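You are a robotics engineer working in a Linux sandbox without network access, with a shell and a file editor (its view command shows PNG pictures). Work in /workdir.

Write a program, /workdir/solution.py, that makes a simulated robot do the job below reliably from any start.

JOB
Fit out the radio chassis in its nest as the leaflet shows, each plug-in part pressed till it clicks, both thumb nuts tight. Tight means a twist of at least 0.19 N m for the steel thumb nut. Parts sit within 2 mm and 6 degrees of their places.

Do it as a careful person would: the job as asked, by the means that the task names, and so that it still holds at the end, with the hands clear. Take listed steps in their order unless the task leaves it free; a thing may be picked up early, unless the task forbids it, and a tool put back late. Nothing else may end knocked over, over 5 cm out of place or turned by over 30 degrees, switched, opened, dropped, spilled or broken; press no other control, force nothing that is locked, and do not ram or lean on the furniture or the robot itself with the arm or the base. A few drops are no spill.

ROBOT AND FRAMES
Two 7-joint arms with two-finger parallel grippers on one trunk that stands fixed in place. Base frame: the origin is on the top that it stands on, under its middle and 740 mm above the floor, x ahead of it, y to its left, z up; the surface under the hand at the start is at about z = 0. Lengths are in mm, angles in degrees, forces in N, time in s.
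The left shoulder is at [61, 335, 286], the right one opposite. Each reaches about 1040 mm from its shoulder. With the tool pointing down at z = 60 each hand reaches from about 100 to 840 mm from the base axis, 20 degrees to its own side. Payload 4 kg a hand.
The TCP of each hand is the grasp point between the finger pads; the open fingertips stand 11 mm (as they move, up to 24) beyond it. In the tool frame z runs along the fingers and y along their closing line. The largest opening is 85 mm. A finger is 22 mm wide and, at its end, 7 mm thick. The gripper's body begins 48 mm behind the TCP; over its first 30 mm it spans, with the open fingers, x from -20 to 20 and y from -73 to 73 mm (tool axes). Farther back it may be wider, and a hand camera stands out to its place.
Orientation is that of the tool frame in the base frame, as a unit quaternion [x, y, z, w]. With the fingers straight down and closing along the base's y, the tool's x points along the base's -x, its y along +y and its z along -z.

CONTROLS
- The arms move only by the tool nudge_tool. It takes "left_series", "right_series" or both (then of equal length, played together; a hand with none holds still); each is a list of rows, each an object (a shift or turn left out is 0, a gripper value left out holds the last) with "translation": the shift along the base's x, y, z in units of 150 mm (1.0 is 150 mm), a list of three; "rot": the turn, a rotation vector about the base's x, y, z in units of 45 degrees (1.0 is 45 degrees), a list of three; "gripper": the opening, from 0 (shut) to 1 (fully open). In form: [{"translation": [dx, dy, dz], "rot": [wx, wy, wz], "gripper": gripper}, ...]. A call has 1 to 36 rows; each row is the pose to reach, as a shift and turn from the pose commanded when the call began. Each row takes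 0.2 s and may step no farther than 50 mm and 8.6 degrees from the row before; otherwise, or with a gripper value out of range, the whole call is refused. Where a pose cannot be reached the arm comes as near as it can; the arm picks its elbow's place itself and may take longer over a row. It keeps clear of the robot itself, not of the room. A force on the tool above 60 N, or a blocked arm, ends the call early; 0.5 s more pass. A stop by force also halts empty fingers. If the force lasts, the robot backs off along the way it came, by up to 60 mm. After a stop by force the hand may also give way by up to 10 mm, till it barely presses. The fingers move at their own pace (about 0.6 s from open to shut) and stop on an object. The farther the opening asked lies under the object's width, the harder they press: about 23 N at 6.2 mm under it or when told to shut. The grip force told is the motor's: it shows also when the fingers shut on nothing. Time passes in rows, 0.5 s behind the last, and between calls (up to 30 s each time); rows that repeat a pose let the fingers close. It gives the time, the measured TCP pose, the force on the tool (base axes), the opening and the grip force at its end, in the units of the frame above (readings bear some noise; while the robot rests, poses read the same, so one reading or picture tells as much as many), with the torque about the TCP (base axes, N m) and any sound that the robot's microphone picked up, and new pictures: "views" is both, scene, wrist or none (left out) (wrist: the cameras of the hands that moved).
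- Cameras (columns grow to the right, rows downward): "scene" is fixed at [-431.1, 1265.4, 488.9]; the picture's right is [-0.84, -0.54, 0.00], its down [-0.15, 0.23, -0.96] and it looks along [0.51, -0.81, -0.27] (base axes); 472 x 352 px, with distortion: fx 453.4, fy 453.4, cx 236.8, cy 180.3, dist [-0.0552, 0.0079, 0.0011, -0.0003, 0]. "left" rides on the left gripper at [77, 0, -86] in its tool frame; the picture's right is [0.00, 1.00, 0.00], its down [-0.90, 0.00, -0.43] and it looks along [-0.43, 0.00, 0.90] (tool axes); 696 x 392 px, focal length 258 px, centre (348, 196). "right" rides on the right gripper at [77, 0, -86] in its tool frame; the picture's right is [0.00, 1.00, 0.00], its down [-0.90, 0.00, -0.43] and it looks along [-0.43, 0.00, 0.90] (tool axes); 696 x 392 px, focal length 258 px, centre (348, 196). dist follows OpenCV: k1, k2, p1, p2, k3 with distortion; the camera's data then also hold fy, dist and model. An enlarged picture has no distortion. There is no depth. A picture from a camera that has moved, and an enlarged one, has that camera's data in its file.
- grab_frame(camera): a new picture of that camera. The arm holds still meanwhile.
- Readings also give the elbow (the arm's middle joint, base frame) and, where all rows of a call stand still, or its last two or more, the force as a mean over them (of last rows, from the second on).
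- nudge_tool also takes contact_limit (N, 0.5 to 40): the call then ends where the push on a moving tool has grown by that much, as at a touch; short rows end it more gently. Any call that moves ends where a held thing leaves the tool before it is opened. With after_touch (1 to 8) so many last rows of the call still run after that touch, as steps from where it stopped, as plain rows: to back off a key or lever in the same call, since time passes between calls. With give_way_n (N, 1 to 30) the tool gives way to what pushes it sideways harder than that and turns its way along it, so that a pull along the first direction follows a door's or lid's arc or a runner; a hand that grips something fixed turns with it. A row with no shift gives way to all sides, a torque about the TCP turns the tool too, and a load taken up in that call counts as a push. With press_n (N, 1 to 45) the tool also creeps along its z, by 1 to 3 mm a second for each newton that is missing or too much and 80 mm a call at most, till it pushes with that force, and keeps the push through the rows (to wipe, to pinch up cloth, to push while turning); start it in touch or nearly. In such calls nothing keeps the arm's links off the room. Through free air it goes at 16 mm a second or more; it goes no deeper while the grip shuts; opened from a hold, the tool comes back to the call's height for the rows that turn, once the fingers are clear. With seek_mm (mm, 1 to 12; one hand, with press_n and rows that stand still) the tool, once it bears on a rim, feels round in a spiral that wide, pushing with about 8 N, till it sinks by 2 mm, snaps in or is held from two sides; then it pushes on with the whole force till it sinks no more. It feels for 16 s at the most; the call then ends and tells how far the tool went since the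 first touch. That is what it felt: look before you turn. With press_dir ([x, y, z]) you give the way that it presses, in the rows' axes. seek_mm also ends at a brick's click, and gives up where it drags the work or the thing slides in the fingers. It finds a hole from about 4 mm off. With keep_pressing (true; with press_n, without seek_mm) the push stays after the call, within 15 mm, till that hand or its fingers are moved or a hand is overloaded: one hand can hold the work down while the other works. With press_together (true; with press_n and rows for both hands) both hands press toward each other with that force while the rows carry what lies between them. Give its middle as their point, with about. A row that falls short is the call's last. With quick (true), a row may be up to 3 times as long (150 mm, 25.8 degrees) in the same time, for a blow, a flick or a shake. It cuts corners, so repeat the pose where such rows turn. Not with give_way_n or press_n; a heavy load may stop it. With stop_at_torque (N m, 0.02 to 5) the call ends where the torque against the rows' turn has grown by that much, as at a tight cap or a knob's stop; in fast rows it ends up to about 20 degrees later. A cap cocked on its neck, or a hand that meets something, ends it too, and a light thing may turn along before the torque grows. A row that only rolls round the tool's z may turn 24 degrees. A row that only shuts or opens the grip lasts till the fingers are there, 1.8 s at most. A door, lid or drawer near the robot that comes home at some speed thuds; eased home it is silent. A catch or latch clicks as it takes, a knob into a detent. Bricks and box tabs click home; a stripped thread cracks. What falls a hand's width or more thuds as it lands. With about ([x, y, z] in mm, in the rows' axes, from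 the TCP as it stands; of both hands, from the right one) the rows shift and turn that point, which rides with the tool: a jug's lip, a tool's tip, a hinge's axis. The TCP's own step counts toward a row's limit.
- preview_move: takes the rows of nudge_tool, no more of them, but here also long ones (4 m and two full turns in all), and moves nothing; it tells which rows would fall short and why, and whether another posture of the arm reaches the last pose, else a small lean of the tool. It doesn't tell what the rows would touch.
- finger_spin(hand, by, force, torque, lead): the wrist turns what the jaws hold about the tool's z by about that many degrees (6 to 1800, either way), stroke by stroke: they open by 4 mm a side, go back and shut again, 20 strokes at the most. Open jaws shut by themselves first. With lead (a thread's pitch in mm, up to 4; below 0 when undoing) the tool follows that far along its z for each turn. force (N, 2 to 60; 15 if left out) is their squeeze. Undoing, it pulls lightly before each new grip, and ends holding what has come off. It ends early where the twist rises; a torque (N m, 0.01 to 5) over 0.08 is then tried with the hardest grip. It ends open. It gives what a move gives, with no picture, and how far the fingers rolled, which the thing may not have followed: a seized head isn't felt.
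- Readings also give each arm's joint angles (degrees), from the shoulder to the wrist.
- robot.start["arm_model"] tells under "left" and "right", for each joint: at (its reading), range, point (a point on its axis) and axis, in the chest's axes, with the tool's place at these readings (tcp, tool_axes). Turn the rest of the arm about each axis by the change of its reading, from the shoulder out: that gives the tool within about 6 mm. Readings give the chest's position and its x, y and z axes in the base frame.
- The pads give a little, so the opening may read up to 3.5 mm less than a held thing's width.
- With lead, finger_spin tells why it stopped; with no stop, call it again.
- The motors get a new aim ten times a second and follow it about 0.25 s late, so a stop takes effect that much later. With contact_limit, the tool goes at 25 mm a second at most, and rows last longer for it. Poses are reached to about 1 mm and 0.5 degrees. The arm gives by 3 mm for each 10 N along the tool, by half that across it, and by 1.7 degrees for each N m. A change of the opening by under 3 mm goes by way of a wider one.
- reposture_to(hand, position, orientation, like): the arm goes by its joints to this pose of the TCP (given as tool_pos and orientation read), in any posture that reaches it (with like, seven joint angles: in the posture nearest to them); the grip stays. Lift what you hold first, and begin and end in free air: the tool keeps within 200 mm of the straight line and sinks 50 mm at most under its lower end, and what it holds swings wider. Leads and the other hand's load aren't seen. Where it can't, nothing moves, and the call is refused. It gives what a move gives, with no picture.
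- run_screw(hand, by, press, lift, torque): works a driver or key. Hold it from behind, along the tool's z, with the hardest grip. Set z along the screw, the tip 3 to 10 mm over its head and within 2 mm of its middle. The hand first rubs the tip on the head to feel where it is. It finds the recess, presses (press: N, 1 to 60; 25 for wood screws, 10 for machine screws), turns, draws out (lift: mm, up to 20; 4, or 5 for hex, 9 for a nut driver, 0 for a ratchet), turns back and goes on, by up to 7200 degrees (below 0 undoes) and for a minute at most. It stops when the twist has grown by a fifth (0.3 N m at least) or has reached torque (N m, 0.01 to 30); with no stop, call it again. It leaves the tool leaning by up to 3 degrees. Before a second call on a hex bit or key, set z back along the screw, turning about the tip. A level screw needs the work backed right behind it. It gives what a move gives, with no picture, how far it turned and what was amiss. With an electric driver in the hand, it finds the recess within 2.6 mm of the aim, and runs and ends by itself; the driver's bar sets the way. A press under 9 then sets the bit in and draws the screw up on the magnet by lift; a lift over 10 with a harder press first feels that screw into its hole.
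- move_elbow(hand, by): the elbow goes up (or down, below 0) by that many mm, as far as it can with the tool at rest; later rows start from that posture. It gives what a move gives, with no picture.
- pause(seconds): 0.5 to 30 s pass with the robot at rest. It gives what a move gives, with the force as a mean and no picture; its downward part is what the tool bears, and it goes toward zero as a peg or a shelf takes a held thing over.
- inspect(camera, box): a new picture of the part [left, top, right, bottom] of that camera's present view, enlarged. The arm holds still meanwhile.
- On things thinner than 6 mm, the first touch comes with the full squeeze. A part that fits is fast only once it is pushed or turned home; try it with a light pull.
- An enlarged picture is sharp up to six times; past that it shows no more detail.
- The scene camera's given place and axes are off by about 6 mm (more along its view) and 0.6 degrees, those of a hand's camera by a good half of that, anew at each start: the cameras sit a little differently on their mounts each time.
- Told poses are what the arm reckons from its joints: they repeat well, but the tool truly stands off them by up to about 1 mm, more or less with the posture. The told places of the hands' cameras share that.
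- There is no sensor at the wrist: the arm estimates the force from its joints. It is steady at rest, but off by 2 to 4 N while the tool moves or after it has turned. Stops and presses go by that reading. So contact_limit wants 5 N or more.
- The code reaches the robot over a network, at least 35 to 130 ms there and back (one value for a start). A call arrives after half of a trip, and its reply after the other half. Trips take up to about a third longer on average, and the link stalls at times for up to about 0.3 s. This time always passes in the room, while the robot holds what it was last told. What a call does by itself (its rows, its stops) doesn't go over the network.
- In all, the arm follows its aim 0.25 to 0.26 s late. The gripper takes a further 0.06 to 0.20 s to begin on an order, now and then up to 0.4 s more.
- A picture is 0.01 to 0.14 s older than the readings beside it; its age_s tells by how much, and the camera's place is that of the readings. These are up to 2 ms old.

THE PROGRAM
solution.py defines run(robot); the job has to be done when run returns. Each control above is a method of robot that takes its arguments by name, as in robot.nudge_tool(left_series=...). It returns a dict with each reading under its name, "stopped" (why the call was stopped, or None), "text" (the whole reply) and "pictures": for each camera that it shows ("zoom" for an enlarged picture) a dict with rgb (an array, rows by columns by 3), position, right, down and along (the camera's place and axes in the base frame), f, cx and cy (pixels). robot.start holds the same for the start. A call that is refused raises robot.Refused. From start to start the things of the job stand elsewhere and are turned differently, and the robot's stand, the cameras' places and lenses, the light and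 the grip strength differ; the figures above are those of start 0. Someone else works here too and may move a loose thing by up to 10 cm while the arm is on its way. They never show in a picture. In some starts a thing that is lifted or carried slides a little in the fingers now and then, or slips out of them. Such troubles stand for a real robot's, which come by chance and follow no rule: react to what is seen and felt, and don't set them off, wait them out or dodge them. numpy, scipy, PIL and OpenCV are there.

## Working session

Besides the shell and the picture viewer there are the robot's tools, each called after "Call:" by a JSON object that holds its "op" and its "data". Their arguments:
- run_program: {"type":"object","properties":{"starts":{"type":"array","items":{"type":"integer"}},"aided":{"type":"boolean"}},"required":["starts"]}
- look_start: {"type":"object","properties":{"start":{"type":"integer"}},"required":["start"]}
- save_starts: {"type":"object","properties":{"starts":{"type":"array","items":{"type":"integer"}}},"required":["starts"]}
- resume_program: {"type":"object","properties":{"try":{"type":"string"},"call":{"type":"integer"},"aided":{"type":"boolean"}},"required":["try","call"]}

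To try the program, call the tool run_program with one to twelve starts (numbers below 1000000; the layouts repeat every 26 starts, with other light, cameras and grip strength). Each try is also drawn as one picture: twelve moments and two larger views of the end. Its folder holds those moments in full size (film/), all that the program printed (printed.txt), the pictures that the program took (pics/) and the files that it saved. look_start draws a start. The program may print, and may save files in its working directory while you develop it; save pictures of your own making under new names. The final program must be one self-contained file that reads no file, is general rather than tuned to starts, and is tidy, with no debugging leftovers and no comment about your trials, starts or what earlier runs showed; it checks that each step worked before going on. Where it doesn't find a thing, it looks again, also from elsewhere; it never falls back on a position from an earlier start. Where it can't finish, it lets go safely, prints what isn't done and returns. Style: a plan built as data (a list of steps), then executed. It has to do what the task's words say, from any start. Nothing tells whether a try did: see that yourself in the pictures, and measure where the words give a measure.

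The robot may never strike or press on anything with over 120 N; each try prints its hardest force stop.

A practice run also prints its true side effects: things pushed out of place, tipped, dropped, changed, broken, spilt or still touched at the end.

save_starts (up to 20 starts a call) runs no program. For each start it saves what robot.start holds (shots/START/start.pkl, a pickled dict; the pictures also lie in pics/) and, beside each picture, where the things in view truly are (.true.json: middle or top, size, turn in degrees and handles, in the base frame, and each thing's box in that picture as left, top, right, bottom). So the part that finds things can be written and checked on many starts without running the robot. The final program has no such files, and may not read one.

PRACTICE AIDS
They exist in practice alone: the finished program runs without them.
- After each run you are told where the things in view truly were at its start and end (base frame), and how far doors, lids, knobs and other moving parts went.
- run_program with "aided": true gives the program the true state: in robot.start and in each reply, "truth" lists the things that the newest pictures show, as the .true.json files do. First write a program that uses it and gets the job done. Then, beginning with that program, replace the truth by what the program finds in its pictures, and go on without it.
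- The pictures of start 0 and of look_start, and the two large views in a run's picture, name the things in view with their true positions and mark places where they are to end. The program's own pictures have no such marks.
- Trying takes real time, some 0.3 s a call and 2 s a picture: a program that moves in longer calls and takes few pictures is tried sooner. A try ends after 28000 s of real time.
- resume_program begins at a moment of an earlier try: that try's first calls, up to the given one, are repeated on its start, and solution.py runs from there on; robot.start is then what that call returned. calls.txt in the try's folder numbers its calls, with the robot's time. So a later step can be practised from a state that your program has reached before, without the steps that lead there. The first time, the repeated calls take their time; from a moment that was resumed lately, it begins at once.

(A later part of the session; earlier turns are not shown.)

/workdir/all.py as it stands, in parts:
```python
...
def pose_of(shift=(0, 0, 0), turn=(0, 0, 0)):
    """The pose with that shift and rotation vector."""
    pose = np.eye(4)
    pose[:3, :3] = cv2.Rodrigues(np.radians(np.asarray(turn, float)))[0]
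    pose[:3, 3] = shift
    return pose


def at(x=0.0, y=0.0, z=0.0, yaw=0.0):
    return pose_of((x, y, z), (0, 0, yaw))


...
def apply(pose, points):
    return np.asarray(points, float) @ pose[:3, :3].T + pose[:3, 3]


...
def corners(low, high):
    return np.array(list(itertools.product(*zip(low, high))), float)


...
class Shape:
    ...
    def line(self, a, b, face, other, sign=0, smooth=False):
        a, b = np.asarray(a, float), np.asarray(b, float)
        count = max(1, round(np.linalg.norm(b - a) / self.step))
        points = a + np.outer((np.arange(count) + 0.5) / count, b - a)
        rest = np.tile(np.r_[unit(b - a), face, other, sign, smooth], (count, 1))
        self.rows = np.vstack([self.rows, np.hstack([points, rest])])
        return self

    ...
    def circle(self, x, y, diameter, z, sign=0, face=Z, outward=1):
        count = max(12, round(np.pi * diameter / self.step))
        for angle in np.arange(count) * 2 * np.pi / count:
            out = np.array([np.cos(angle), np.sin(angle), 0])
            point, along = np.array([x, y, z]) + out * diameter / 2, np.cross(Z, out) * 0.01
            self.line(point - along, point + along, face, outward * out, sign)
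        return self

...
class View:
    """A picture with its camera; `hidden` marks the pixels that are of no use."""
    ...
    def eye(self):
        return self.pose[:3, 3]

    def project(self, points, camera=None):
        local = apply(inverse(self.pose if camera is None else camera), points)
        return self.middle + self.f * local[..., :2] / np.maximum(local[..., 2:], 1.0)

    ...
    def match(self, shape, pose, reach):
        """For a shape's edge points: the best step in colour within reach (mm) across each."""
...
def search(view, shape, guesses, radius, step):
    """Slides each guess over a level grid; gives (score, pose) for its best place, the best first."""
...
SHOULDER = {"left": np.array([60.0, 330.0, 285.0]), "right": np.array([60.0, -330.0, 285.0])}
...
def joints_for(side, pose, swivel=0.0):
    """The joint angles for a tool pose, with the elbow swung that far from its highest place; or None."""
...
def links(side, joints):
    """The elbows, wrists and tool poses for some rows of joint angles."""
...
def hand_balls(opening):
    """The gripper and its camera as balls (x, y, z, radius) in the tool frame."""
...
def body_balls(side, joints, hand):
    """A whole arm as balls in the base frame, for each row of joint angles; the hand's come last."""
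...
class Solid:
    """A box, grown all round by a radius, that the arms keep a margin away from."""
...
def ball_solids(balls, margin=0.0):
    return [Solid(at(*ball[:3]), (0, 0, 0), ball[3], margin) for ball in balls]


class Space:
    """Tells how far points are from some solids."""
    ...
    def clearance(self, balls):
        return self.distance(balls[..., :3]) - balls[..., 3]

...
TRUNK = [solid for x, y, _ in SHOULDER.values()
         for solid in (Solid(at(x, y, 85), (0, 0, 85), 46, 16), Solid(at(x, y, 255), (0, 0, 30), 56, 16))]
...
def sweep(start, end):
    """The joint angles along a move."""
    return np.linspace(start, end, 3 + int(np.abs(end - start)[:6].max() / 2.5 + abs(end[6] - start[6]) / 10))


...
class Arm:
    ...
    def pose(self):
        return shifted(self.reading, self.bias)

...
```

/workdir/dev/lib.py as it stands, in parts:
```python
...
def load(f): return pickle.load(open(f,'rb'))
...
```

View /workdir/start0/pics/000_scene.png

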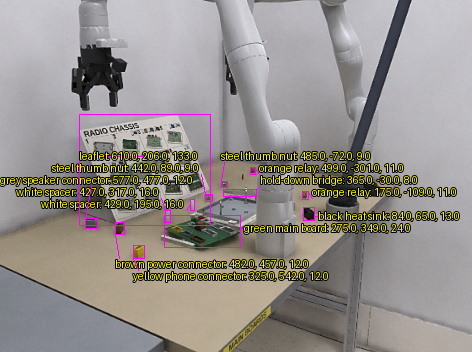

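```bash
cd /workdir; f(){ sed 's/\([0-9]\.[0-9]\)[0-9]*/\1/g; s/  */ /g; s/ F \[[^]]*\]//' | cut -c1-170; }; grep -E "repos|STEP|TROUB" runs/028_start135/log.txt | awk -F'[[ ]' '$2>585 && $2<660 || $2>940 && $2<1060' | f; echo; grep -E "repos|STEP|TROUB" runs/028_start155/log.txt | awk -F'[[ ]' '$2>560 && $2<760' | f
```

```text
[592 #270] l repos [ 60 13 0 132 0 35 30] -> [194.3, 93.7, 129.1] w 14.8 [ 59 13 -1 132 0 35 29] 
[604 #279] STEP orange relay into its socket left pitch 50 50 cost 56 final False [ 126.1 -287.4 0. ] [0. 0. 1.]
[609 #280] l repos [ 59 47 0 116 73 -43 -22] -> [158.4, -224.5, 74.1] w 20.7 [ 56 47 -4 116 74 -40 -21] 
[619 #287] REFUSED reposture_to [137.4, 39.9, 210.0] [75.0, 6.1, 0.0, 119.6, 0.0, 54.1, 0.0] it found no way there; nothing moved
[622 #288] r repos [165 24 0 59 0 97 16] -> [-403.4, -205.8, 399.8] w 25.6 [162 24 -4 59 2 97 15] 
[622 #288] REFUSED reposture_to [137.4, 39.9, 210.0] [75.0, 6.1, 0.0, 119.6, 0.0, 54.1, 0.0] it found no way there; nothing moved
[622 #288] TROUBLE the robot refused a move: it found no way there; nothing moved
[629 #293] l repos [ 65 42 0 109 81 -38 -38] -> [133.3, -274.3, 120.3] w 14.8 [ 63 43 -3 109 81 -36 -38] 
[645 #300] l repos [ 75 6 0 120 0 54 0] -> [137.6, 40.0, 210.3] w 20.7 [ 72 6 -3 120 0 54 0] 
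[654 #301] l repos [ 67 66 0 46 -28 81 159] -> [166.1, -292.7, 62.7] w 20.7 [ 66 66 -3 47 -25 80 158] 
[944 #430] r repos [69 35 0 90 -4 47 24] -> [242.3, 178.4, 140.1] w 12.7 [67 35 -2 90 -3 47 23] 
[958 #439] STEP second spacer onto its stud left pitch 40 40 cost 44 final False [-14.2 393.0 0. ] [0. 0. 1.]
[961 #440] l repos [-75 24 0 59 0 97 100] -> [183.9, 793.1, 400.0] w 85.1 [-75 23 0 60 0 96 101] 
[967 #441] l repos [-147 35 0 124 -2 61 -1] -> [-66.9, 423.5, 96.8] w 85.1 [-145 36 3 124 -3 61 1] 
[982 #449] r repos [ 0 24 0 59 0 97 22] -> [540.4, -330.0, 399.7] w 19.2 [ 0 24 1 60 -1 97 23] 
[982 #449] REFUSED reposture_to [349.5, 407.4, 209.9] [-15.0, 6.1, 0.0, 119.6, 0.0, 54.1, 0.0] it found no way there; nothing moved
[982 #449] REFUSED reposture_to [349.5, 407.4, 209.9] [-15.0, 6.1, 0.0, 119.6, 0.0, 54.1, 0.0] it found no way there; nothing moved
[982 #449] TROUBLE the robot refused a move: it found no way there; nothing moved
[989 #454] l repos [-147 27 0 131 -2 62 -1] -> [-24.2, 397.2, 134.5] w 14.1 [-143 26 5 132 -4 62 1] 
[999 #460] STEP second spacer onto its stud left pitch 40 40 cost 49 final False [-13.9 391.5 0. ] [0. 0. 1.]
[1002 #461] l repos [-147 35 0 124 -2 61 -1] -> [-66.3, 421.3, 96.4] w 19.6 [-145 36 3 124 -3 61 1] 
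[1012 #468] REFUSED reposture_to [349.4, 407.4, 209.9] [-15.0, 6.1, 0.0, 119.6, 0.0, 54.1, 0.0] it found no way there; nothing moved
[1021 #469] r repos [106 9 4 140 30 66 52] -> [179.6, -218.5, 198.7] w 19.2 [101 9 -2 140 30 66 50] 
[1024 #470] r repos [143 19 6 129 33 86 38] -> [101.2, -136.8, 265.3] w 19.2 [139 19 1 129 34 86 37] 
[1026 #471] r repos [135 -7 0 96 0 91 23] -> [-123.9, -146.3, 400.1] w 19.2 [133 -8 -2 96 0 91 23] 
[1026 #471] REFUSED reposture_to [349.4, 407.4, 209.9] [-15.0, 6.1, 0.0, 119.6, 0.0, 54.1, 0.0] it found no way there; nothing moved
[1026 #471] TROUBLE the robot refused a move: it found no way there; nothing moved
[1033 #476] l repos [-147 26 0 131 -2 62 -1] -> [-23.9, 398.0, 134.5] w 14.1 [-144 26 5 131 -4 62 1] 
[1043 #482] STEP second spacer onto its stud left pitch 40 40 cost 49 final False [-13.1 391.9 0. ] [0. 0. 1.]
[1046 #483] l repos [-147 35 0 124 -2 61 -1] -> [-66.1, 421.5, 96.8] w 19.6 [-145 36 3 124 -3 61 1] 

[570 #278] r repos [ 73 14 0 130 0 36 17] -> [145.1, -56.7, 129.1] w 15.0 [ 70 14 -3 130 1 36 16] 
[583 #287] STEP orange relay into its socket left pitch 40 40 cost 67 final False [ 11.4 -501. 0. ] [0. 0. 1.]
[590 #288] r repos [30 24 0 59 0 97 15] -> [476.5, -89.9, 399.5] w 20.7 [30 24 0 60 0 97 16] 
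[595 #289] l repos [151 10 -7 60 -2 100 11] -> [-333.5, 170.8, 504.2] w 18.7 [148 10 -10 60 -1 100 10] 
[595 #289] REFUSED reposture_to [-237.2, -311.7, 821.4] [94.6, 16.6, -23.6, 51.0, -14.2, 23.5, -63.7] it found no way there; nothing moved
[595 #289] REFUSED reposture_to [-165.2, -114.3, 910.0] [122.3, -0.3, 18.9, 40.5, -26.1, 59.7, 9.2] it found no way there; nothing moved
[595 #289] TROUBLE the robot refused a move: it found no way there; nothing moved
[608 #293] STEP orange relay into its socket left pitch 40 40 cost 59 final False [ 11.4 -501. 0. ] [0. 0. 1.]
[617 #294] l repos [133 23 -25 32 11 97 32] -> [-402.0, 6.6, 583.7] w 18.7 [133 24 -25 32 11 97 32] 
[617 #294] REFUSED reposture_to [-197.7, -313.6, 706.8] [85.3, 17.1, -22.8, 55.8, -30.9, 40.5, 47.4] it found no way there; nothing moved
[624 #295] r repos [45 28 0 88 0 64 16] -> [399.7, 9.4, 209.7] w 20.7 [44 28 -1 88 1 64 15] 
[632 #296] l repos [ 92 10 -36 14 -11 15 34] -> [-97.2, -14.0, 1233.1] w 18.7 [ 93 11 -33 14 -12 16 34] 
[638 #297] l repos [ 89 46 -62 28 -58 -77 85] -> [163.4, -437.2, 686.7] w 18.7 [ 90 47 -58 27 -60 -76 84] 
[640 #298] l repos [ 94 71 -58 39 -70 -66 80] -> [-34.3, -551.4, 239.3] w 18.7 [ 95 72 -58 38 -69 -66 79] 
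[641 #299] l repos [ 94 78 -62 42 -78 -80 88] -> [-29.5, -458.1, 86.0] w 18.7 [ 95 78 -59 41 -80 -78 87] 
[656 #307] l repos [ 69 27 -40 83 -21 -40 58] -> [43.3, -426.2, 686.2] w 15.0 [ 69 28 -41 82 -20 -40 59] 
[656 #307] REFUSED reposture_to [108.8, -119.0, 307.8] [73.2, -2.5, -19.4, 126.6, 45.9, 18.4, 2.3] it found no way there; nothing moved
[667 #308] l repos [ 70 21 -50 78 -18 -50 57] -> [-19.9, -324.7, 869.1] w 15.0 [ 72 22 -48 76 -17 -50 56] 
[674 #309] l repos [-45 -33 -44 100 -5 25 3] -> [503.5, 206.9, 659.0] w 15.0 [-46 -32 -45 99 -5 25 3] 
[677 #310] l repos [ -3 -3 -8 111 -26 82 12] -> [282.0, 174.1, 333.9] w 15.0 [ -9 -3 -13 111 -26 82 13] 
[681 #311] l repos [ 59 -8 -15 121 -2 33 33] -> [165.9, -59.6, 322.5] w 15.0 [ 58 -8 -16 121 -3 33 35] 
[681 #311] REFUSED reposture_to [228.4, -80.6, 180.0] [53.0, 13.5, -7.9, 133.0, 88.5, -9.3, -33.5] it found no way there; nothing moved
[681 #311] TROUBLE the robot refused a move: it found no way there; nothing moved
[692 #316] r repos [ 49 -23 -1 87 -17 56 1] -> [246.4, 11.3, 668.5] w 20.7 [ 47 -23 -2 87 -19 56 3] 
[695 #317] r repos [102 0 0 27 -9 59 -6] -> [-77.7, 96.1, 1009.8] w 20.7 [94 0 -8 27 -9 59 -6] 
[702 #318] r repos [150 24 0 59 0 97 15] -> [-355.2, -89.5, 399.7] w 20.7 [148 24 -3 59 1 97 15] 
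[702 #318] REFUSED reposture_to [270.9, -220.8, 123.4] [80.2, 36.0, 0.0, 111.5, -85.1, -21.8, 56.2] it found no way there; nothing moved
[703 #319] r repos [165 24 0 59 0 97 15] -> [-403.3, -206.0, 399.8] w 20.7 [163 24 -4 60 2 97 14] 
[703 #319] REFUSED reposture_to [270.9, -220.8, 123.4] [80.2, 36.0, 0.0, 111.5, -85.1, -21.8, 56.2] it found no way there; nothing moved
[711 #322] l repos [ 48 48 0 83 -49 58 117] -> [286.7, -221.0, 123.3] w 15.0 [ 48 48 0 83 -49 58 118] 
[722 #328] STEP orange relay into its socket left pitch 0 0 cost 2 final True [ 279.0 -228.9 0. ] [0. 0. 1.]
[726 #329] l repos [69 49 0 67 0 63 66] -> [279.2, -228.9, 108.6] w 20.7 [68 50 -2 67 2 63 66] 
[738 #336] l repos [ 78 28 0 107 0 46 12] -> [144.9, -80.9, 129.2] w 15.3 [ 78 28 0 107 0 46 11] 
[750 #345] STEP green blade fuse into its socket left pitch 0 0 cost 4 final True [ 337.5 -284.4 0. ] [0. 0. 1.]
[754 #346] l repos [66 61 0 42 0 77 26] -> [338.0, -284.1, 109.2] w 20.7 [65 61 -2 42 2 77 25] 
```

```bash
cd /workdir/dev; cat > t2.py <<'EOF'
from lib import *
import re
rows=[]
for f in sorted(glob.glob('/workdir/runs/028*/log.txt')):
    J={};fresh={};t0=0;P={}
    for l in open(f):
        m=re.match(r'\[(\d+) #(\d+)\] +([lr]) repos \[([-\d ]+)\] -> \[(.*?)\].*\] \[([-\d ]+)\]',l)
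        t=int(re.match(r'\[(\d+)',l).group(1)) if l[0]=='[' else t0
        if m:
            s={'l':'left','r':'right'}[m[3]];g=np.array(m[4].split(),float);j=np.array(m[6].split(),float)
            if s in J and len(J)==2: rows.append((f[23:26],t,'blk' if 'blocked' in l else 'ok',s,J[s],g,J['left' if s=='right' else 'right'],t-t0,fresh[s]))
            J[s]=j;fresh[s]=True
        elif 'REFUSED' in l:
            a=re.findall(r'\[([-\d\., e]+)\]',l);p=np.array(eval(a[0]));g=np.array(eval(a[1]))
            s=min(SHOULDER,key=lambda s:np.linalg.norm(links(s,g)[2][0,:3,3]-p))
            if s in J and len(J)==2: rows.append((f[23:26],t,'ref',s,J[s],g,J['left' if s=='right' else 'right'],0,fresh[s]))
        elif re.match(r'\[\d+ #\d+\] +([lr]) nudge',l):
            s={'l':'left','r':'right'}[re.match(r'\[\d+ #\d+\] +([lr])',l)[1]];p=np.array(eval(re.search(r'-> (\[.*?\])',l)[1]))
            if s in J:
                T=links(s,J[s])[2][0];T[:3,3]=p
                c=[joints_for(s,T,sw) for sw in range(-80,81,5)];c=[x for x in c if x is not None]
                if c: J[s]=min(c,key=lambda x:np.linalg.norm(links(s,x)[0]-links(s,J[s])[0]))
                fresh[s]=False
        t0=t
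pickle.dump(rows,open('/tmp/legs.pkl','wb'))
mast=Space([Solid(pose_of((-81,0,400),(0,-15,0))@at(z=500),(0,0,808),16,0)])
h=hand_balls(40)
out=[]
for n,t,res,s,a,b,o,dt,fr in rows:
    J=sweep(a,b);B=body_balls(s,J,h);c=mast.clearance(B);i=np.unravel_index(c.argmin(),c.shape)
    ob=body_balls('left' if s=='right' else 'right',o,h)[0];oc=Space(ball_solids(ob)).clearance(B).min()
    tr=Space(TRUNK[:7]).clearance(B[:,3:]).min();tk=links(s,J)[2][:,:3,3];dev=np.linalg.norm(tk-np.linspace(tk[0],tk[-1],len(tk)),axis=1).max()
    own=(np.linalg.norm(B[:,8:,None,:3]-B[:,None,:3,:3],axis=-1)-B[:,8:,None,3]-52).min()
    out.append((res,n,t,s,round(c.min()),round(B[i][2]),round(oc),round(tr),round(own),round(dev),dt,round(np.abs(a-b).max()),fr))
seen=set()
for o in out:
    if o[0]!='ok' and (o[1],o[4]//8,o[5]//30) not in seen: seen.add((o[1],o[4]//8,o[5]//30));print(*o)
print('ok but near mast');print(*[o[4:6]+o[10:12] for o in out if o[0]=='ok' and o[4]<25])
EOF
python3 t2.py
```

```text
ref 135 619 left 103 276 180 57 184 152 0 91 False
ref 135 738 right -50 797 202 281 303 28 0 26 True
ref 135 982 left 302 431 549 72 144 149 0 132 False
ref 138 119 right -49 838 339 281 245 73 0 46 True
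ref 138 134 right -43 851 131 125 245 168 0 72 True
ref 138 349 right -46 828 111 281 314 84 0 52 True
ref 138 1057 right -18 839 153 163 271 63 0 54 True
ref 138 1062 right -13 817 167 170 271 62 0 35 False
ref 138 1074 right -37 851 343 281 307 16 0 14 True
ref 138 1074 right -38 836 343 281 312 12 0 17 True
ref 138 1110 right -9 770 341 281 306 10 0 19 False
ref 138 1118 right -10 867 341 281 328 15 0 24 False
ref 138 1126 right 25 786 229 281 291 36 0 33 False
ref 142 577 left -57 869 319 281 257 85 0 42 True
ref 143 377 right 46 918 27 163 184 132 0 89 True
ref 143 434 right -38 790 298 281 256 108 0 57 True
blk 143 587 right -37 828 95 281 296 82 2 41 True
ref 143 654 right -50 845 349 281 251 74 0 58 True
ref 143 665 right -62 843 371 281 245 46 0 46 True
ref 143 770 right -25 827 483 281 244 39 0 55 True
ref 143 1053 right -60 819 102 183 286 127 0 56 True
ref 144 433 left 35 600 147 281 279 32 0 44 True
ref 144 442 left 80 616 309 281 282 73 0 60 True
ref 147 139 right -54 819 260 281 299 66 0 40 True
ref 147 149 right -48 826 169 244 299 14 0 29 True
ref 147 149 right -43 877 265 281 307 9 0 13 True
ref 147 166 right -63 855 227 281 307 12 0 28 True
ref 147 166 right -42 847 301 281 307 7 0 14 True
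ref 147 176 right -50 842 200 273 300 15 0 26 True
ref 147 193 right -38 818 276 281 313 43 0 29 True
ref 147 476 right -15 800 493 281 257 54 0 55 True
ref 147 503 right -38 885 445 281 340 86 0 33 True
ref 147 637 right -55 805 344 281 295 34 0 23 True
ref 147 761 right 42 847 270 281 342 6 0 14 True
ref 147 1159 right -18 839 137 164 270 65 0 52 True
ref 148 125 right -60 820 389 281 244 104 0 49 True
ref 148 125 right -52 864 478 281 244 77 0 45 True
ref 148 253 right -38 822 400 281 244 63 0 47 True
ref 148 261 right -45 811 222 281 244 51 0 38 True
ref 148 271 right -63 857 278 281 244 125 0 71 False
ref 148 280 right -54 821 191 281 297 71 0 27 True
ref 148 287 right -65 848 109 130 255 130 0 86 True
ref 149 88 right -52 939 28 281 319 159 0 67 True
ref 149 196 right 27 881 129 281 323 77 0 51 True
ref 149 325 right -53 842 80 113 258 68 0 57 True
ref 149 325 right -5 830 55 94 258 109 0 51 True
ref 149 334 right -38 838 78 149 283 60 0 33 True
ref 149 394 right 28 260 383 53 31 149 0 49 True
ref 149 478 right -45 825 109 281 327 58 0 56 True
ref 150 295 right -35 801 364 281 312 10 0 14 True
ref 150 299 right -58 819 390 281 312 8 0 19 True
blk 150 358 right -42 822 89 114 257 144 5 77 True
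blk 150 400 right 35 754 363 55 86 75 5 78 False
blk 150 432 right 65 609 380 55 86 22 4 43 False
ref 150 606 right -23 760 119 281 295 22 0 65 True
ref 150 606 right 26 840 119 281 295 7 0 38 True
ref 153 556 right 5 846 72 19 230 157 0 73 True
ref 153 556 right 42 507 147 26 19 33 0 50 True
ref 154 374 right -46 842 256 281 319 81 0 52 True
ref 154 374 right -35 783 293 281 306 83 0 30 True
ref 155 595 left -42 811 245 281 246 133 0 76 True
ref 155 617 left -60 831 177 281 297 71 0 56 True
ref 155 656 left 62 434 29 45 196 140 0 66 True
ref 155 681 left 139 360 56 129 176 87 0 92 True
ok but near mast
(24, 700, 3, 42) (24, 464, 7, 112) (1, 807, 7, 45) (-44, 805, 10, 27) (-41, 876, 7, 54) (-42, 857, 9, 44) (-43, 858, 4, 67) (-43, 872, 13, 51) (0, 920, 4, 52) (21, 464, 3, 48) (19, 468, 4, 42) (24, 460, 6, 133) (-50, 888, 4, 65) (-59, 799, 4, 63) (-46, 875, 5, 44) (-36, 890, 2, 17) (-12, 868, 6, 92) (22, 250, 5, 92) (-47, 825, 5, 65) (-34, 872, 11, 51) (-48, 911, 5, 44) (-53, 934, 3, 58) (-13, 866, 3, 47) (20, 456, 10, 46) (1, 807, 7, 43) (-62, 814, 4, 84) (24, 464, 2, 24) (24, 464, 2, 25) (23, 467, 2, 47) (24, 464, 3, 25) (-40, 874, 7, 26) (20, 1053, 2, 44) (-52, 875, 4, 56) (10, 827, 6, 48) (-52, 834, 11, 31) (-59, 862, 8, 79) (-45, 849, 6, 68) (24, 464, 4, 54) (-57, 857, 8, 79) (-35, 911, 1, 16) (23, 494, 3, 58) (24, 464, 4, 67) (-50, 826, 12, 50) (10, 783, 6, 55) (-19, 824, 3, 80) (-20, 861, 3, 250) (21, 464, 3, 58) (23, 467, 2, 37) (24, 568, 2, 37) (-54, 920, 8, 82) (-46, 809, 7, 56)
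```

```bash
cd /workdir/dev; cat > t3.py <<'EOF'
from lib import *
rows=load('/tmp/legs.pkl');h=hand_balls(40)
mast=Space([Solid(pose_of((-81,0,400),(0,-15,0))@at(z=86),(0,0,394),16,0),Solid(pose_of((-81,0,400),(0,-15,0))@at(z=480),(0,0,0),60)])
out=[]
for n,t,res,s,a,b,o,dt,fr in rows:
    J=sweep(a,b);B=body_balls(s,J,h);c=mast.clearance(B).min()
    T=links(s,J)[2];tk=T[:,:3,3];d=tk[-1]-tk[0];u=np.clip((tk-tk[0])@d/max(d@d,1e-6),0,1);dev=np.linalg.norm(tk-tk[0]-u[:,None]*d,axis=1).max()
    ob=body_balls('left' if s=='right' else 'right',o,h)[0];oc=Space(ball_solids(ob)).clearance(B).min()
    if c>15 and (dev>115 or res!='ok'): out.append((round(dev),res,n,t,s[0],'dt',dt,'span',round(np.abs(a-b).max()),round(np.abs(a-b)[:6].max()),'sink',round(tk[[0,-1],2].min()-tk[:,2].min()),'mast',round(c),'oth',round(oc),fr))
for o in sorted(out)[::-1]: print(*o)
EOF
python3 t3.py | head -70; f(){ sed 's/\([0-9]\.[0-9]\)[0-9]*/\1/g; s/  */ /g; s/ F \[[^]]*\]//' | cut -c1-170; }; grep -E "repos|STEP|TROUB" ../runs/028_start135/log.txt | awk -F'[[ ]' '$2>1040 && $2<1130' | f
```

```text
173 ok 144 297 l dt 7 span 127 127 sink 1 mast 92 oth 469 True
170 ok 153 647 r dt 7 span 154 154 sink 0 mast 36 oth 245 True
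167 ok 153 721 l dt 5 span 98 98 sink 0 mast 174 oth 284 True
164 ok 149 812 l dt 6 span 91 91 sink 0 mast 244 oth 341 False
164 ok 147 901 l dt 5 span 91 91 sink 0 mast 244 oth 91 False
164 ok 138 725 l dt 5 span 91 91 sink 0 mast 244 oth 116 False
163 ok 144 464 l dt 5 span 86 62 sink 0 mast 226 oth 320 True
162 ok 142 1140 l dt 6 span 133 133 sink 0 mast 24 oth 231 True
161 ok 155 674 l dt 7 span 117 117 sink 0 mast 80 oth 41 True
161 ok 154 127 r dt 4 span 75 75 sink 0 mast 163 oth 68 True
161 ok 147 316 r dt 7 span 119 44 sink 0 mast 78 oth 22 False
160 ok 150 474 l dt 5 span 86 86 sink 0 mast 240 oth 282 False
160 ok 142 934 r dt 5 span 80 80 sink 0 mast 151 oth 47 True
159 ok 144 1139 r dt 5 span 89 89 sink 0 mast 313 oth 81 False
159 ok 143 585 r dt 4 span 47 47 sink 0 mast 134 oth 88 True
158 ok 149 299 r dt 9 span 158 46 sink 0 mast 254 oth 237 True
158 ok 149 196 r dt 7 span 66 66 sink 0 mast 240 oth 67 False
157 ok 154 374 r dt 6 span 56 56 sink 0 mast 195 oth 75 False
157 ok 148 323 r dt 4 span 67 67 sink 0 mast 176 oth 108 True
157 ok 147 1164 r dt 5 span 81 81 sink 0 mast 143 oth 133 True
157 ok 147 761 r dt 3 span 51 51 sink 0 mast 95 oth 102 True
157 ok 147 426 r dt 6 span 50 50 sink 0 mast 213 oth 148 False
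157 ok 143 373 r dt 5 span 84 59 sink 0 mast 105 oth 60 True
157 ok 142 1245 l dt 5 span 96 96 sink 0 mast 212 oth 105 True
157 ok 138 437 r dt 4 span 74 62 sink 0 mast 237 oth 162 False
156 ok 149 389 l dt 8 span 87 87 sink 0 mast 255 oth 403 False
156 ok 147 473 l dt 7 span 87 87 sink 0 mast 256 oth 388 False
155 ok 138 433 l dt 6 span 87 87 sink 0 mast 256 oth 146 False
154 ok 149 487 r dt 9 span 109 109 sink 0 mast 56 oth 63 True
154 ok 149 353 l dt 6 span 94 90 sink 0 mast 270 oth 372 False
154 ok 147 665 r dt 7 span 117 46 sink 0 mast 87 oth 93 True
154 ok 143 447 l dt 4 span 85 85 sink 0 mast 295 oth 501 True
153 ok 150 503 l dt 6 span 99 90 sink 0 mast 270 oth 214 True
153 ok 147 862 l dt 6 span 119 119 sink 0 mast 245 oth 398 False
153 ok 138 757 l dt 6 span 99 89 sink 0 mast 270 oth 403 True
152 ok 154 523 l dt 6 span 99 89 sink 0 mast 270 oth 217 True
152 ok 154 429 r dt 4 span 61 61 sink 0 mast 248 oth 199 False
152 ok 142 780 l dt 4 span 89 89 sink 0 mast 230 oth 85 True
151 ok 149 781 l dt 5 span 95 95 sink 0 mast 170 oth 275 True
151 ok 143 434 l dt 5 span 90 90 sink 0 mast 330 oth 583 True
151 ok 135 795 l dt 6 span 120 120 sink 0 mast 295 oth 493 True
150 ok 148 1056 l dt 5 span 83 83 sink 0 mast 211 oth 182 True
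150 ok 148 737 l dt 5 span 83 83 sink 0 mast 293 oth 465 False
150 ok 143 429 l dt 7 span 102 102 sink 0 mast 127 oth 299 False
149 ok 153 239 l dt 8 span 141 141 sink 0 mast 259 oth 325 False
149 ok 144 888 r dt 5 span 84 84 sink 0 mast 281 oth 368 False
149 ok 143 654 l dt 6 span 96 96 sink 0 mast 303 oth 535 True
148 ok 148 707 l dt 8 span 107 107 sink 0 mast 192 oth 325 False
148 ok 144 433 l dt 11 span 78 78 sink 0 mast 43 oth 177 True
148 ok 135 967 l dt 6 span 102 72 sink 0 mast 314 oth 177 True
148 ok 135 645 l dt 6 span 92 92 sink 0 mast 103 oth 156 False
147 ok 150 606 r dt 4 span 80 80 sink 0 mast 79 oth 41 True
147 ok 147 1170 l dt 6 span 99 89 sink 0 mast 253 oth 353 True
147 ok 144 510 r dt 3 span 53 53 sink 0 mast 291 oth 89 True
146 ok 147 629 l dt 9 span 86 86 sink 0 mast 263 oth 438 False
146 ok 147 440 l dt 5 span 77 75 sink 0 mast 159 oth 111 True
146 ok 142 1185 r dt 5 span 95 95 sink 0 mast 217 oth 161 True
146 ok 138 827 r dt 4 span 63 63 sink 0 mast 219 oth 275 True
145 ok 154 425 l dt 5 span 85 85 sink 0 mast 263 oth 241 False
145 ok 149 290 l dt 5 span 83 83 sink 0 mast 281 oth 236 False
145 ok 147 405 l dt 5 span 82 82 sink 0 mast 282 oth 251 False
144 ok 154 298 l dt 5 span 82 82 sink 0 mast 282 oth 86 False
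144 ok 148 234 l dt 7 span 142 142 sink 1 mast 173 oth 418 False
144 ok 135 728 l dt 8 span 74 74 sink 0 mast 305 oth 514 False
143 ref 149 394 r dt 0 span 49 49 sink 1 mast 28 oth 383 True
143 ok 144 308 l dt 3 span 47 47 sink 0 mast 301 oth 657 True
143 ok 142 1081 l dt 6 span 99 88 sink 0 mast 214 oth 80 True
143 ok 142 923 l dt 8 span 107 107 sink 0 mast 127 oth 149 True
143 ok 135 756 r dt 3 span 54 54 sink 0 mast 93 oth 93 True
142 ref 135 1026 l dt 0 span 132 132 sink 0 mast 302 oth 404 False
[1043 #482] STEP second spacer onto its stud left pitch 40 40 cost 49 final False [-13.1 391.9 0. ] [0. 0. 1.]
[1046 #483] l repos [-147 35 0 124 -2 61 -1] -> [-66.1, 421.5, 96.8] w 19.6 [-145 36 3 124 -3 61 1] 
[1061 #491] l repos [-60 28 0 88 0 64 1] -> [300.1, 745.3, 209.9] w 14.1 [-61 28 -2 88 1 64 1] 
[1065 #492] l repos [ 5 35 0 109 -41 62 -36] -> [383.1, 120.0, 134.0] w 14.1 [ 4 36 -1 110 -41 62 -36] 
[1076 #498] STEP second spacer onto its stud left pitch 0 0 cost 1 final True [378.1 109.8 0. ] [0. 0. 1.]
[1079 #499] l repos [ 35 25 0 113 0 41 -65] -> [377.5, 109.4, 119.8] w 19.6 [ 35 25 0 114 0 41 -64] 
[1090 #506] l repos [ 58 19 0 119 0 42 -58] -> [241.0, 36.9, 140.3] w 13.7 [ 58 19 -1 119 1 42 -59] 
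[1104 #515] STEP bridge onto the spacers right pitch 0 0 cost 5 final True [ 298.1 -161.8 0. ] [0. 0. 1.]
[1108 #516] l repos [105 -13 0 132 0 60 -58] -> [12.5, 156.3, 229.9] w 19.2 [101 -12 -3 132 -1 60 -57] 
[1111 #517] l repos [150 -7 0 96 0 91 -58] -> [-165.9, 200.1, 400.3] w 19.2 [143 -7 -6 96 -1 91 -57] 
[1114 #518] l repos [150 24 0 59 0 97 -58] -> [-356.7, 90.3, 400.0] w 19.2 [148 24 -4 59 2 97 -59] 
[1118 #519] r repos [150 -13 0 132 0 60 65] -> [-94.9, -239.9, 229.3] w 19.2 [144 -12 -5 133 -1 60 67] 
[1124 #520] r repos [ 35 10 0 126 0 44 65] -> [298.6, -161.7, 166.1] w 19.2 [ 36 10 2 126 0 44 66] 
[1125 #521] r repos [ 35 18 0 131 0 31 65] -> [298.4, -161.8, 105.9] w 19.2 [ 36 18 1 131 -1 31 66] 
```

```bash
cd /workdir; f(){ sed 's/\([0-9]\.[0-9]\)[0-9]*/\1/g; s/  */ /g; s/ F \[[^]]*\]//' | cut -c1-200; }; grep -v kept runs/028_start142/log.txt | awk -F'[[ ]' '$2>770 && $2<850' | f | head -50; echo ...; grep -v kept runs/028_start135/log.txt | awk -F'[[ ]' '$2>850 && $2<882' | f | head -30
```

```text
[771 #360] l repos [135 -13 0 132 0 60 0] -> [-67.8, 202.9, 230.1] w 10.7 [136 -13 0 133 0 60 0] 
[776 #361] l repos [ 45 -13 0 132 0 60 0] -> [187.0, 203.4, 229.9] w 10.7 [ 44 -13 0 133 0 60 1] 
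[780 #362] l repos [-45 24 0 59 0 97 10] -> [399.2, 669.8, 399.7] w 10.7 [-44 24 2 59 -1 97 11] 
[789 #363] r repos [105 24 0 59 0 97 0] -> [-63.5, 133.2, 400.1] w 19.1 [103 23 -3 60 1 96 -1] 
[794 #364] r repos [ 93 65 -44 44 56 82 85] -> [-52.0, 355.1, 115.9] w 19.1 [ 94 65 -41 44 54 81 86] 
[795 #365] r nudge [0 0 0] g=26 lim=None -> [-52.0, 355.0, 115.9] w 26.4 
[795 #366] hover white spacer 0.9 1.0 [0.5 0.2 0. ] 7.0e-22
[797 #367] r nudge [ 18.3 10.4 -50.0] g=-1 lim=None -> [-33.5, 365.9, 66.2] w 26.4 
[799 #368] r nudge [ 0. 0. -22.] g=-1 lim=7 -> [-33.8, 366.0, 44.0] w 26.4 
[801 #369] r nudge [0 0 0] g=0 lim=None -> [-33.8, 366.0, 44.2] w 13.6 
[802 #370] r nudge [ 0. 0. 22.] g=-1 lim=None -> [-33.2, 366.2, 66.1] w 13.6 
[803 #371] r nudge [-17.9 -10.3 73. ] g=-1 lim=None -> [-51.5, 355.6, 139.0] w 13.6 
[807 #372] r repos [105 24 0 59 0 97 87] -> [-63.8, 132.8, 400.4] w 13.6 [103 24 -3 60 1 97 86] 
[810 #373] r repos [ 67 19 0 122 8 54 18] -> [59.7, 108.3, 296.7] w 0.0 [92 21 -2 83 6 79 61] stopped (right hand): the held thing left the tool; the commanded pose is now the measured one heard: thud
[811 #374] TROUBLE the white spacer slipped out of the fingers
[813 #376] l nudge [0. 0. 3.] g=-1 lim=None -> [399.5, 669.2, 402.5] w 10.7 
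[815 #378] r nudge [0. 0. 3.] g=-1 lim=None -> [57.4, 108.4, 301.9] w 0.0 
[819 #379] r repos [80 26 0 66 0 88 0] -> [147.5, 162.4, 339.9] w 0.0 [79 26 -1 66 0 88 0] 
[820 #382] identify [192.2 187.7 10. ] [('white sp', (0.1)), ('hold-dow', (0.1)), ('white sp', (0.0)), ('steel th', (0.0))]
[820 #382] scan ['white sp']
[827 #383] r repos [ 80 10 0 90 0 81 -80] -> [126.2, 43.8, 340.6] w 0.0 [ 80 9 0 90 0 80 -79] 
[828 #386] identify [192.3 181.6 10. ] [('hold-dow', (0.1)), ('white sp', (0.1)), ('white sp', (0.0)), ('steel th', (0.0))]
[828 #387] identify [-14.9 339.9 10. ] []
[828 #388] identify [ -14.1 -361.0 10. ] []
[828 #388] scan ['white sp']
[840 #389] r repos [100 46 0 30 0 104 80] -> [-45.3, 270.4, 339.7] w 0.0 [ 99 46 -3 30 2 104 79] 
[841 #392] identify [177.4 176.1 10. ] [('white sp', (0.0))]
[841 #392] scan ['white sp']
[846 #393] r repos [90 -7 0 96 0 91 79] -> [60.6, -70.0, 400.5] w 0.0 [87 -7 -2 96 0 91 80] 
[849 #394] r repos [135 -7 0 96 0 91 79] -> [-123.5, -147.0, 399.7] w 0.0 [135 -8 0 96 0 91 79] 
...
[852 #386] l nudge [ 0. 0. -13.1] g=-1 lim=9 -> [186.0, 42.9, 59.2] w 4.8 stopped in row 6 (left hand): the force on the tool changed by as much as was asked; the commanded pose now lies on the row's 
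[852 #386] plug (0, 0) 9 3.8 [0.4 0.4] []
[854 #387] l nudge [ 0. 0. -12.8] g=-1 lim=14 -> [186.2, 42.7, 55.2] w 4.8 stopped in row 12 (left hand): the force on the tool changed by as much as was asked; the commanded pose now lies on the row'
[854 #387] plug (0, 0) 14 -0.2 [0.1 0.2] ['snap']
[856 #388] l nudge [ 0. 0. -1.] g=11 lim=None -> [186.1, 42.6, 53.9] w 10.8 
[857 #389] l nudge [ 0. 0. 73.3] g=-1 lim=None -> [186.5, 42.7, 128.0] w 10.8 
[857 #390] seated red blade fuse 0.4 0.9 ['snap']
[857 #390] STEP first spacer onto its stud left pitch 8 8 cost 12 final True [384.6 473.2 0. ] [0. 0. 1.]
[864 #391] l repos [-15 24 0 118 12 41 66] -> [390.9, 461.8, 118.7] w 10.8 [-15 24 0 118 12 41 66] 
[866 #392] l nudge [0 0 0] g=26 lim=None -> [391.0, 461.7, 118.8] w 26.0 
[866 #393] hover white spacer 0.9 0.9 [-0.0 0.2 0. ] 3.6e-21
[867 #394] l nudge [ -5.2 9.2 -52.3] g=-1 lim=None -> [385.6, 471.2, 66.8] w 26.0 
[870 #395] l nudge [ 0. 0. -22.] g=-1 lim=7 -> [385.1, 471.1, 44.7] w 26.0 
[871 #396] l nudge [0 0 0] g=0 lim=None -> [385.1, 471.1, 44.8] w 12.7 
[873 #397] l nudge [ 5.2 -9.0 95. ] g=-1 lim=None -> [390.9, 461.6, 139.9] w 12.7 
[876 #398] l repos [ 47 11 0 133 8 43 37] -> [302.0, 219.0, 140.9] w 0.0 [ 32 13 1 129 9 43 44] stopped (left hand): the held thing left the tool; the commanded pose is now the measured one heard: thu
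[877 #399] TROUBLE the white spacer slipped out of the fingers
[880 #401] r nudge [0. 0. 3.] g=-1 lim=None -> [540.5, -329.6, 403.4] w 20.7 
```

View /workdir/runs/028_start142/film.png

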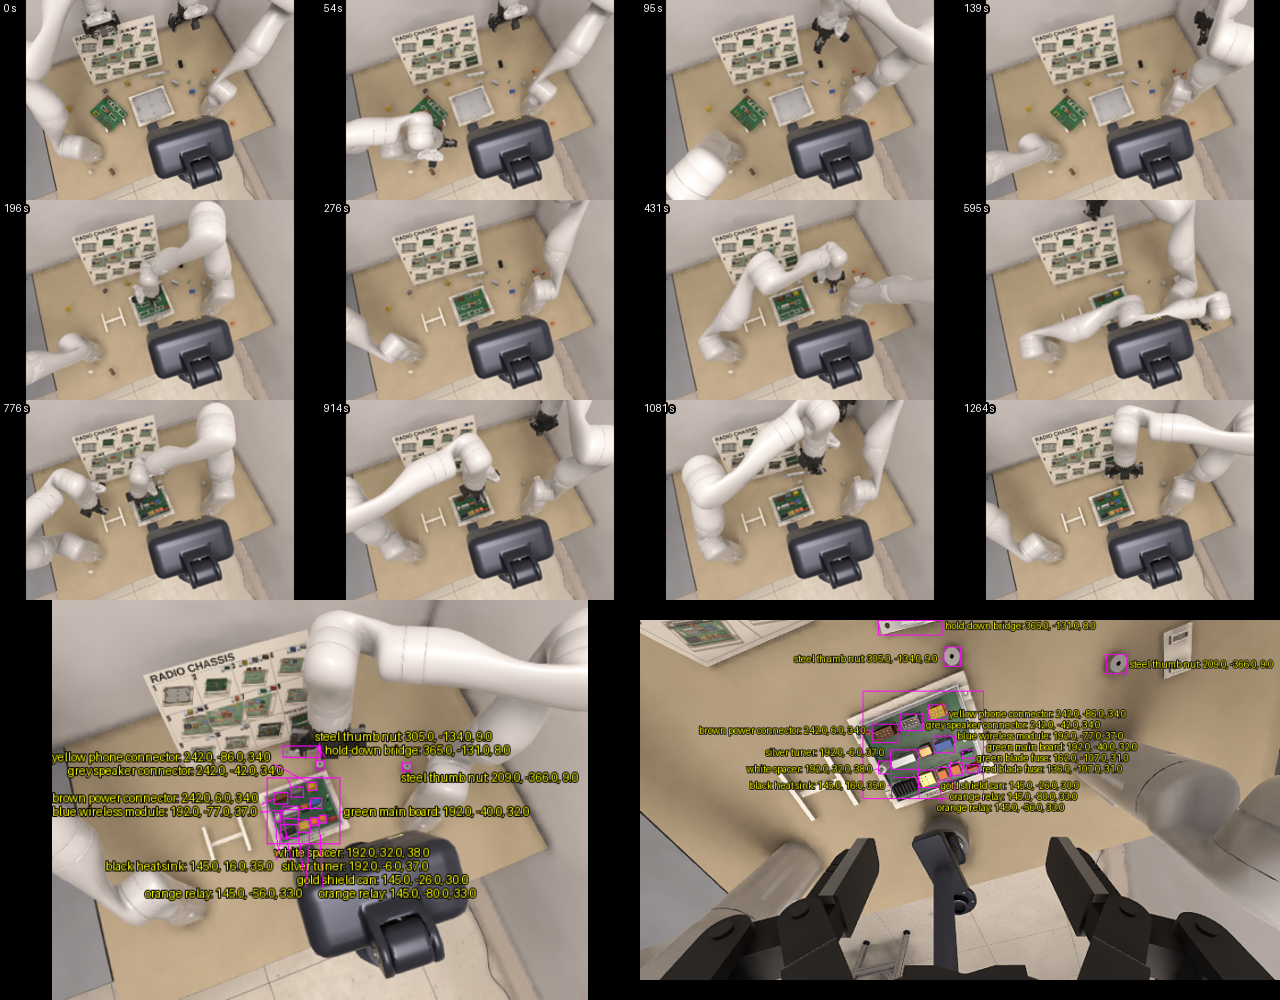

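```bash
cd /workdir; f(){ sed 's/\([0-9]\.[0-9]\)[0-9]*/\1/g; s/  */ /g; s/ F \[[^]]*\]//' | cut -c1-160; }; for r in 150 153; do grep -E "STEP yellow" -A22 runs/028_start$r/log.txt | grep -E "plug|seated|PRESS|board" | f; done; grep -E "plug|seated" runs/028_start144/log.txt | grep -B3 "seated orange" | f;  grep -hE "seated" runs/028_*/log.txt | grep -v "kept\|board seated" | f | awk '{k=$4" "$5; for(i=6;i<=NF;i++) if($i ~ /^-?[0-9]/){a[k]=a[k]" "$i;break}} END{for(k in a) print k":"a[k]}'; ls runs/028_start150/ | tail -12; grep -h spun runs/028_*/log.txt | f | sed 's/.*\] \[//' | cut -c1-150 | sed 's/[0-9]\+/N/g' | sort | uniq -c | sort -rn | head
```

```text
[272 #134] board [ 1.1 -0.5 0.2] 0.7
[278 #137] plug (0, 0) 9 4.5 [0.2 0.1] []
[280 #138] plug (0, 0) 14 3.1 [0.1 0.0] ['snap']
[282 #141] seated yellow phone connector 1.5 0.9 ['snap']
[282 #141] kept 031_seated
[324 #163] board [-0.2 0.5 0.1] 0.7
[330 #166] plug (0, 0) 9 3.8 [0.0 0.3] []
[332 #167] plug (0, 0) 14 2.7 [0.2 0.3] ['snap']
[335 #170] seated yellow phone connector 1.3 0.9 ['snap']
[335 #170] kept 036_seated
[917 #402] kept 060_seated
[939 #415] plug (0, 0) 9 4.3 [0.2 0.7] []
[942 #416] plug (0, 0) 14 2.1 [0.2 0.6] ['snap']
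[944 #419] seated orange relay 1.1 0.9 ['snap']
[944 #419] kept 062_seated
[1012 #451] plug (0, 0) 9 5.3 [-0.8 0.1] []
[1016 #452] plug (0, 0) 14 0.2 [-1.0 0.3] ['snap']
[1019 #455] seated orange relay 0.2 0.9 ['snap']
grey speaker: -0.0 0.2 -0.0 0.1 0.0 0.1 -0.2 -0.4 0.4 -0.2 -0.3 -0.4
steel thumb: 4.0 2.1 0.1 0.0 -0.0 4.3 2.1 0.2 0.6 0.7 3.9 1.9 -0.2 -0.0 0.2 4.2 2.5 0.3 -0.1 -0.3 3.6 1.5 -0.5 -0.4 -0.7 4.2 1.8 0.2 0.3 0.3 4.1 2.1 0.1 0.2 0.2 3.8 2.1 -0.0 0.0 0.0 3.5 1.5 0.0 -0.1 -0.2 3.7 2.1 0.2 0.2 -0.2 3.7 2.0 -0.1 0.1 0.3 3.8 2.0 0.1 0.0 0.2 3.9 1.9 -0.1 -0.1 -0.1 3.8 2.0 0.1 -0.1 -0.1 4.0 2.0 -0.0 -0.1 -0.2 4.1 1.8 -0.2 -0.0 0.0 4.1 2.2 0.4 0.2 0.2 4.2 2.4 0.2 0.1 0.2 3.3 1.5 -0.5 -0.5 -0.5 3.7 1.6 -0.1 0.1 -0.5 4.4 2.6 0.7 0.0 -0.0 4.3 2.0 0.1 0.2 -0.2
hold-down bridge: -0.0 -0.0 -0.0 0.4 0.4 0.2 0.4 0.4 0.1 -0.0 -0.2
black heat: -0.5 -0.9 1.2 -0.3 0.3 -0.5 1.2 -0.6 -0.3 1.4 -0.6 1.1
silver tuner: -0.5 -4.1 -0.0 -0.2 -0.1 -0.5 -0.7 -0.6 3.2 -0.5 -0.5 -0.0
blue wireless: 0.3 -0.1 0.0 0.1 0.0 0.2 0.0 0.0 -0.1 0.1 -0.2 0.0
white spacer: 1.3 0.6 1.0 0.8 1.1 1.7 1.3 1.4 1.6 1.7 1.6 1.0 0.1 0.4 0.9 1.1 1.1 1.5 0.4 0.6 1.7 0.5 0.6
orange relay: 0.0 0.3 -0.1 0.0 0.1 1.2 1.6 0.2 1.1 0.2 -0.1 0.3 -0.3 -0.1 0.2 0.0 -0.5 0.5 -0.1 0.6 0.0 0.3 0.5 -0.1
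gold shield: 0.3 -0.0 3.7 0.1 -0.3 -0.3 -0.1 -0.9 -0.4 -0.9 -0.1 0.0
red blade: 0.4 -0.2 -0.3 -0.6 -0.5 0.8 -0.2 -0.4 -0.1 0.1 0.1 -0.2
green blade: -0.6 -0.1 -0.5 0.2 -1.1 -1.1 -0.4 -0.4 3.4 -0.0 -1.0 0.3
yellow phone: -0.3 0.1 -0.4 0.2 0.0 0.2 -0.1 -0.6 1.5 1.3 -0.5 -0.0
brown power: -0.4 -0.1 0.0 0.1 0.1 0.2 -0.0 -0.4 0.3 -0.6 0.1 -0.2
063_seated.pkl
064_seated.pkl
065_seated.pkl
066_seated.pkl
067_seated.pkl
calls.txt
film
film.png
log.txt
pics
printed.txt
solution.py
     54 'fingers rolled: N.N', 'strokes: N']
     36 'fingers rolled: N.N', 'strokes: N', 'stopped: the twist at the wrist rose to the torque asked for']
     12 'hardest press of base, trunk or arm so far: N N', 'stops so far: N', 'fingers rolled: N.N', 'strokes: N']
      3 'hardest press of base, trunk or arm so far: N N', 'stops so far: N', 'fingers rolled: N.N', 'strokes: N', 'stopped: the twist 
      3 'hardest press of base, trunk or arm so far: N N', 'stops so far: N', 'fingers rolled: N.N', 'strokes: N', 'stopped: the twis
      1 'hardest press of base, trunk or arm so far: N N', 'stops so far: N', 'fingers rolled: N.N', 'strokes: N', 'stopped: the twist
      1 'hardest press of base, trunk or arm so far: N N', 'stops so far: N', 'fingers rolled: N.N', 'strokes: N', 'stopped: the twi
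```

```bash
cd /workdir; python3 - <<'EOF'
import glob,re
rows=[]
for f in sorted(glob.glob('runs/028*/log.txt')):
    seq=[]
    for l in open(f):
        m=re.search(r'plug \((.*?)\) (\d+) (\S+) .*\] (\[.*\])',l)
        if m: seq.append((m[1],int(m[2]),float(m[3]),m[4]))
        m=re.search(r'seated (.*?) (-?[\d.e-]+) ([\d.]+) \[',l)
        if m and seq: rows.append((seq[-1][2],m[1][:9],round(float(m[2]),1),' '.join(f'{a[1]}:{a[2]}{"*" if "snap" in a[3] else ""}{"P" if "pop" in a[3] else ""}{"n" if a[0]!="0, 0" else ""}' for a in seq),f[14:17]));seq=[]
rows.sort(reverse=True)
for r in rows[:26]: print(*r)
print(len(rows));import collections
print(collections.Counter(re.sub(r':[-\d.]+','',r[3]) for r in rows))
EOF
grep -E "STEP yellow" -A22 runs/028_start150/log.txt | tail -12 | sed 's/\([0-9]\.[0-9]\)[0-9]*/\1/g; s/  */ /g' | cut -c1-420
```

```text
3.1 yellow ph 1.5 9:4.5 14:3.1* 150
2.7 yellow ph 1.3 9:3.8 14:2.7* 153
2.4 silver tu -0.6 9:2.4* 135
2.3 brown pow -0.1 9:7.4 14:5.6 19:2.3* 138
2.1 orange re 1.2 9:4.3 14:2.1* 144
1.8 brown pow 0.2 9:6.4 14:5.3 19:1.8* 147
0.7 black hea 1.2 9:0.7* 148
0.5 gold shie 0.2 9:0.5* 143
0.4 silver tu -4.1 9:0.4* 138
0.4 orange re 0.1 9:4.1 14:0.4* 138
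0.4 brown pow 0.2 9:4.7 14:3.8 19:0.4* 143
0.4 black hea 1.4 9:0.4* 153
0.4 black hea 1.2 9:0.4* 142
0.4 black hea -0.4 9:0.4* 150
0.3 orange re -0.2 9:4.3 14:0.3* 155
0.3 grey spea 0.1 9:5.4 14:3.4 19:0.3* 147
0.3 gold shie -0.2 9:0.3* 148
0.3 gold shie -0.9 9:0.3* 153
0.3 gold shie -1.0 9:0.3* 149
0.3 blue wire 0.1 9:3.8 14:0.3* 153
0.2 silver tu 3.2 9:0.2* 150
0.2 silver tu -0.5 9:0.2* 147
0.2 orange re 1.3 9:4.0 14:0.2* 142
0.2 orange re 0.3 9:4.4 14:0.2* 147
0.2 orange re 0.2 9:5.3 14:0.2* 144
0.2 orange re 0.1 9:4.3 14:0.2* 135
132
Counter({'9 14*': 65, '9*': 36, '9 14 19*': 31})
[272 #134] board [ 1.1 -0.5 0.2] 0.7
[273 #135] l nudge [ -0.5 -0.8 -25.3] g=-1 lim=None -> [341.8, 113.6, 65.6] w 14.0 F [1.0, 0.3, 1.9] 
[276 #136] l nudge [ 0. 0. -18.5] g=-1 lim=9 -> [341.6, 114.1, 61.2] w 14.0 F [-0.3, -0.2, -0.4] stopped in row 10 (left hand): the force on the tool changed by as much as was asked; the commanded pose now lies on the row's line, as far along as t
[278 #137] l nudge [ 0. 0. -13.8] g=-1 lim=9 -> [341.6, 114.1, 60.9] w 14.0 F [-0.1, 0.4, 0.3] stopped in row 6 (left hand): the force on the tool changed by as much as was asked; the commanded pose now lies on the row's line, as far along as th
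[278 #137] plug (0, 0) 9 4.5 [0.2 0.1] []
[280 #138] l nudge [ 0. 0. -13.5] g=-1 lim=14 -> [341.7, 114.0, 59.5] w 14.0 F [-0.9, 0.4, -2.4] stopped in row 8 (left hand): the force on the tool changed by as much as was asked; the commanded pose now lies on the row's line, as far along as th heard: snap
[280 #138] plug (0, 0) 14 3.1 [0.1 0.0] ['snap']
[281 #139] l nudge [ 0. 0. -1.] g=20 lim=None -> [341.7, 114.3, 58.2] w 20.0 F [0.4, 2.4, -2.2] 
[282 #140] l nudge [ 0. 0. 73.1] g=-1 lim=None -> [341.7, 114.3, 132.3] w 20.0 F [-1.5, -0.8, -1.0] 
[282 #141] seated yellow phone connector 1.5 0.9 ['snap']
[282 #141] kept 031_seated
[282 #141] STEP silver tuner into its socket right pitch 0 0 cost 4 final True [152.1 -39.4 0. ] [0. 0. 1.]
```

```bash
cd /workdir/dev; cat > t4.py <<'EOF'
from lib import *
ims=[]
box=Solid(at(-190,0,850),(60,110,70))
for s in range(26):
    st=load(f'/workdir/shots/{s}/start.pkl');v=View(st['pictures']['scene'])
    c=v.project(box.pose[:3,3][None])[0]
    if (box.pose[:3,3]-v.eye)@v.pose[:3,2]>0 and 0<c[0]<472 and -20<c[1]<370:
        print(s,v.eye.round())
        im=cv2.resize(v.rgb[:,:,::-1].astype(np.uint8),None,fx=1.3,fy=1.3);P=apply(box.pose,corners(-np.array(box.half),box.half));p=(v.project(P)*1.3).astype(int)
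        for i in range(8):
            for j in range(i):
                if bin(i^j).count('1')==1: cv2.line(im,tuple(p[i]),tuple(p[j]),(0,255,255),1)
        for z in range(100,1001,100): cv2.circle(im,tuple((v.project(np.array([[-81-np.tan(np.radians(15))*(z-400),0,z]]))[0]*1.3).astype(int)),3,(0,0,255),-1)
        ims.append(im)
ims=(ims+[ims[0]*0]*4)[:4];cv2.imwrite('/workdir/pics/m.png',np.vstack([np.hstack(ims[:2]),np.hstack(ims[2:])]))
EOF
python3 t4.py
```

```text
21 [-298.  836. 1234.]
```

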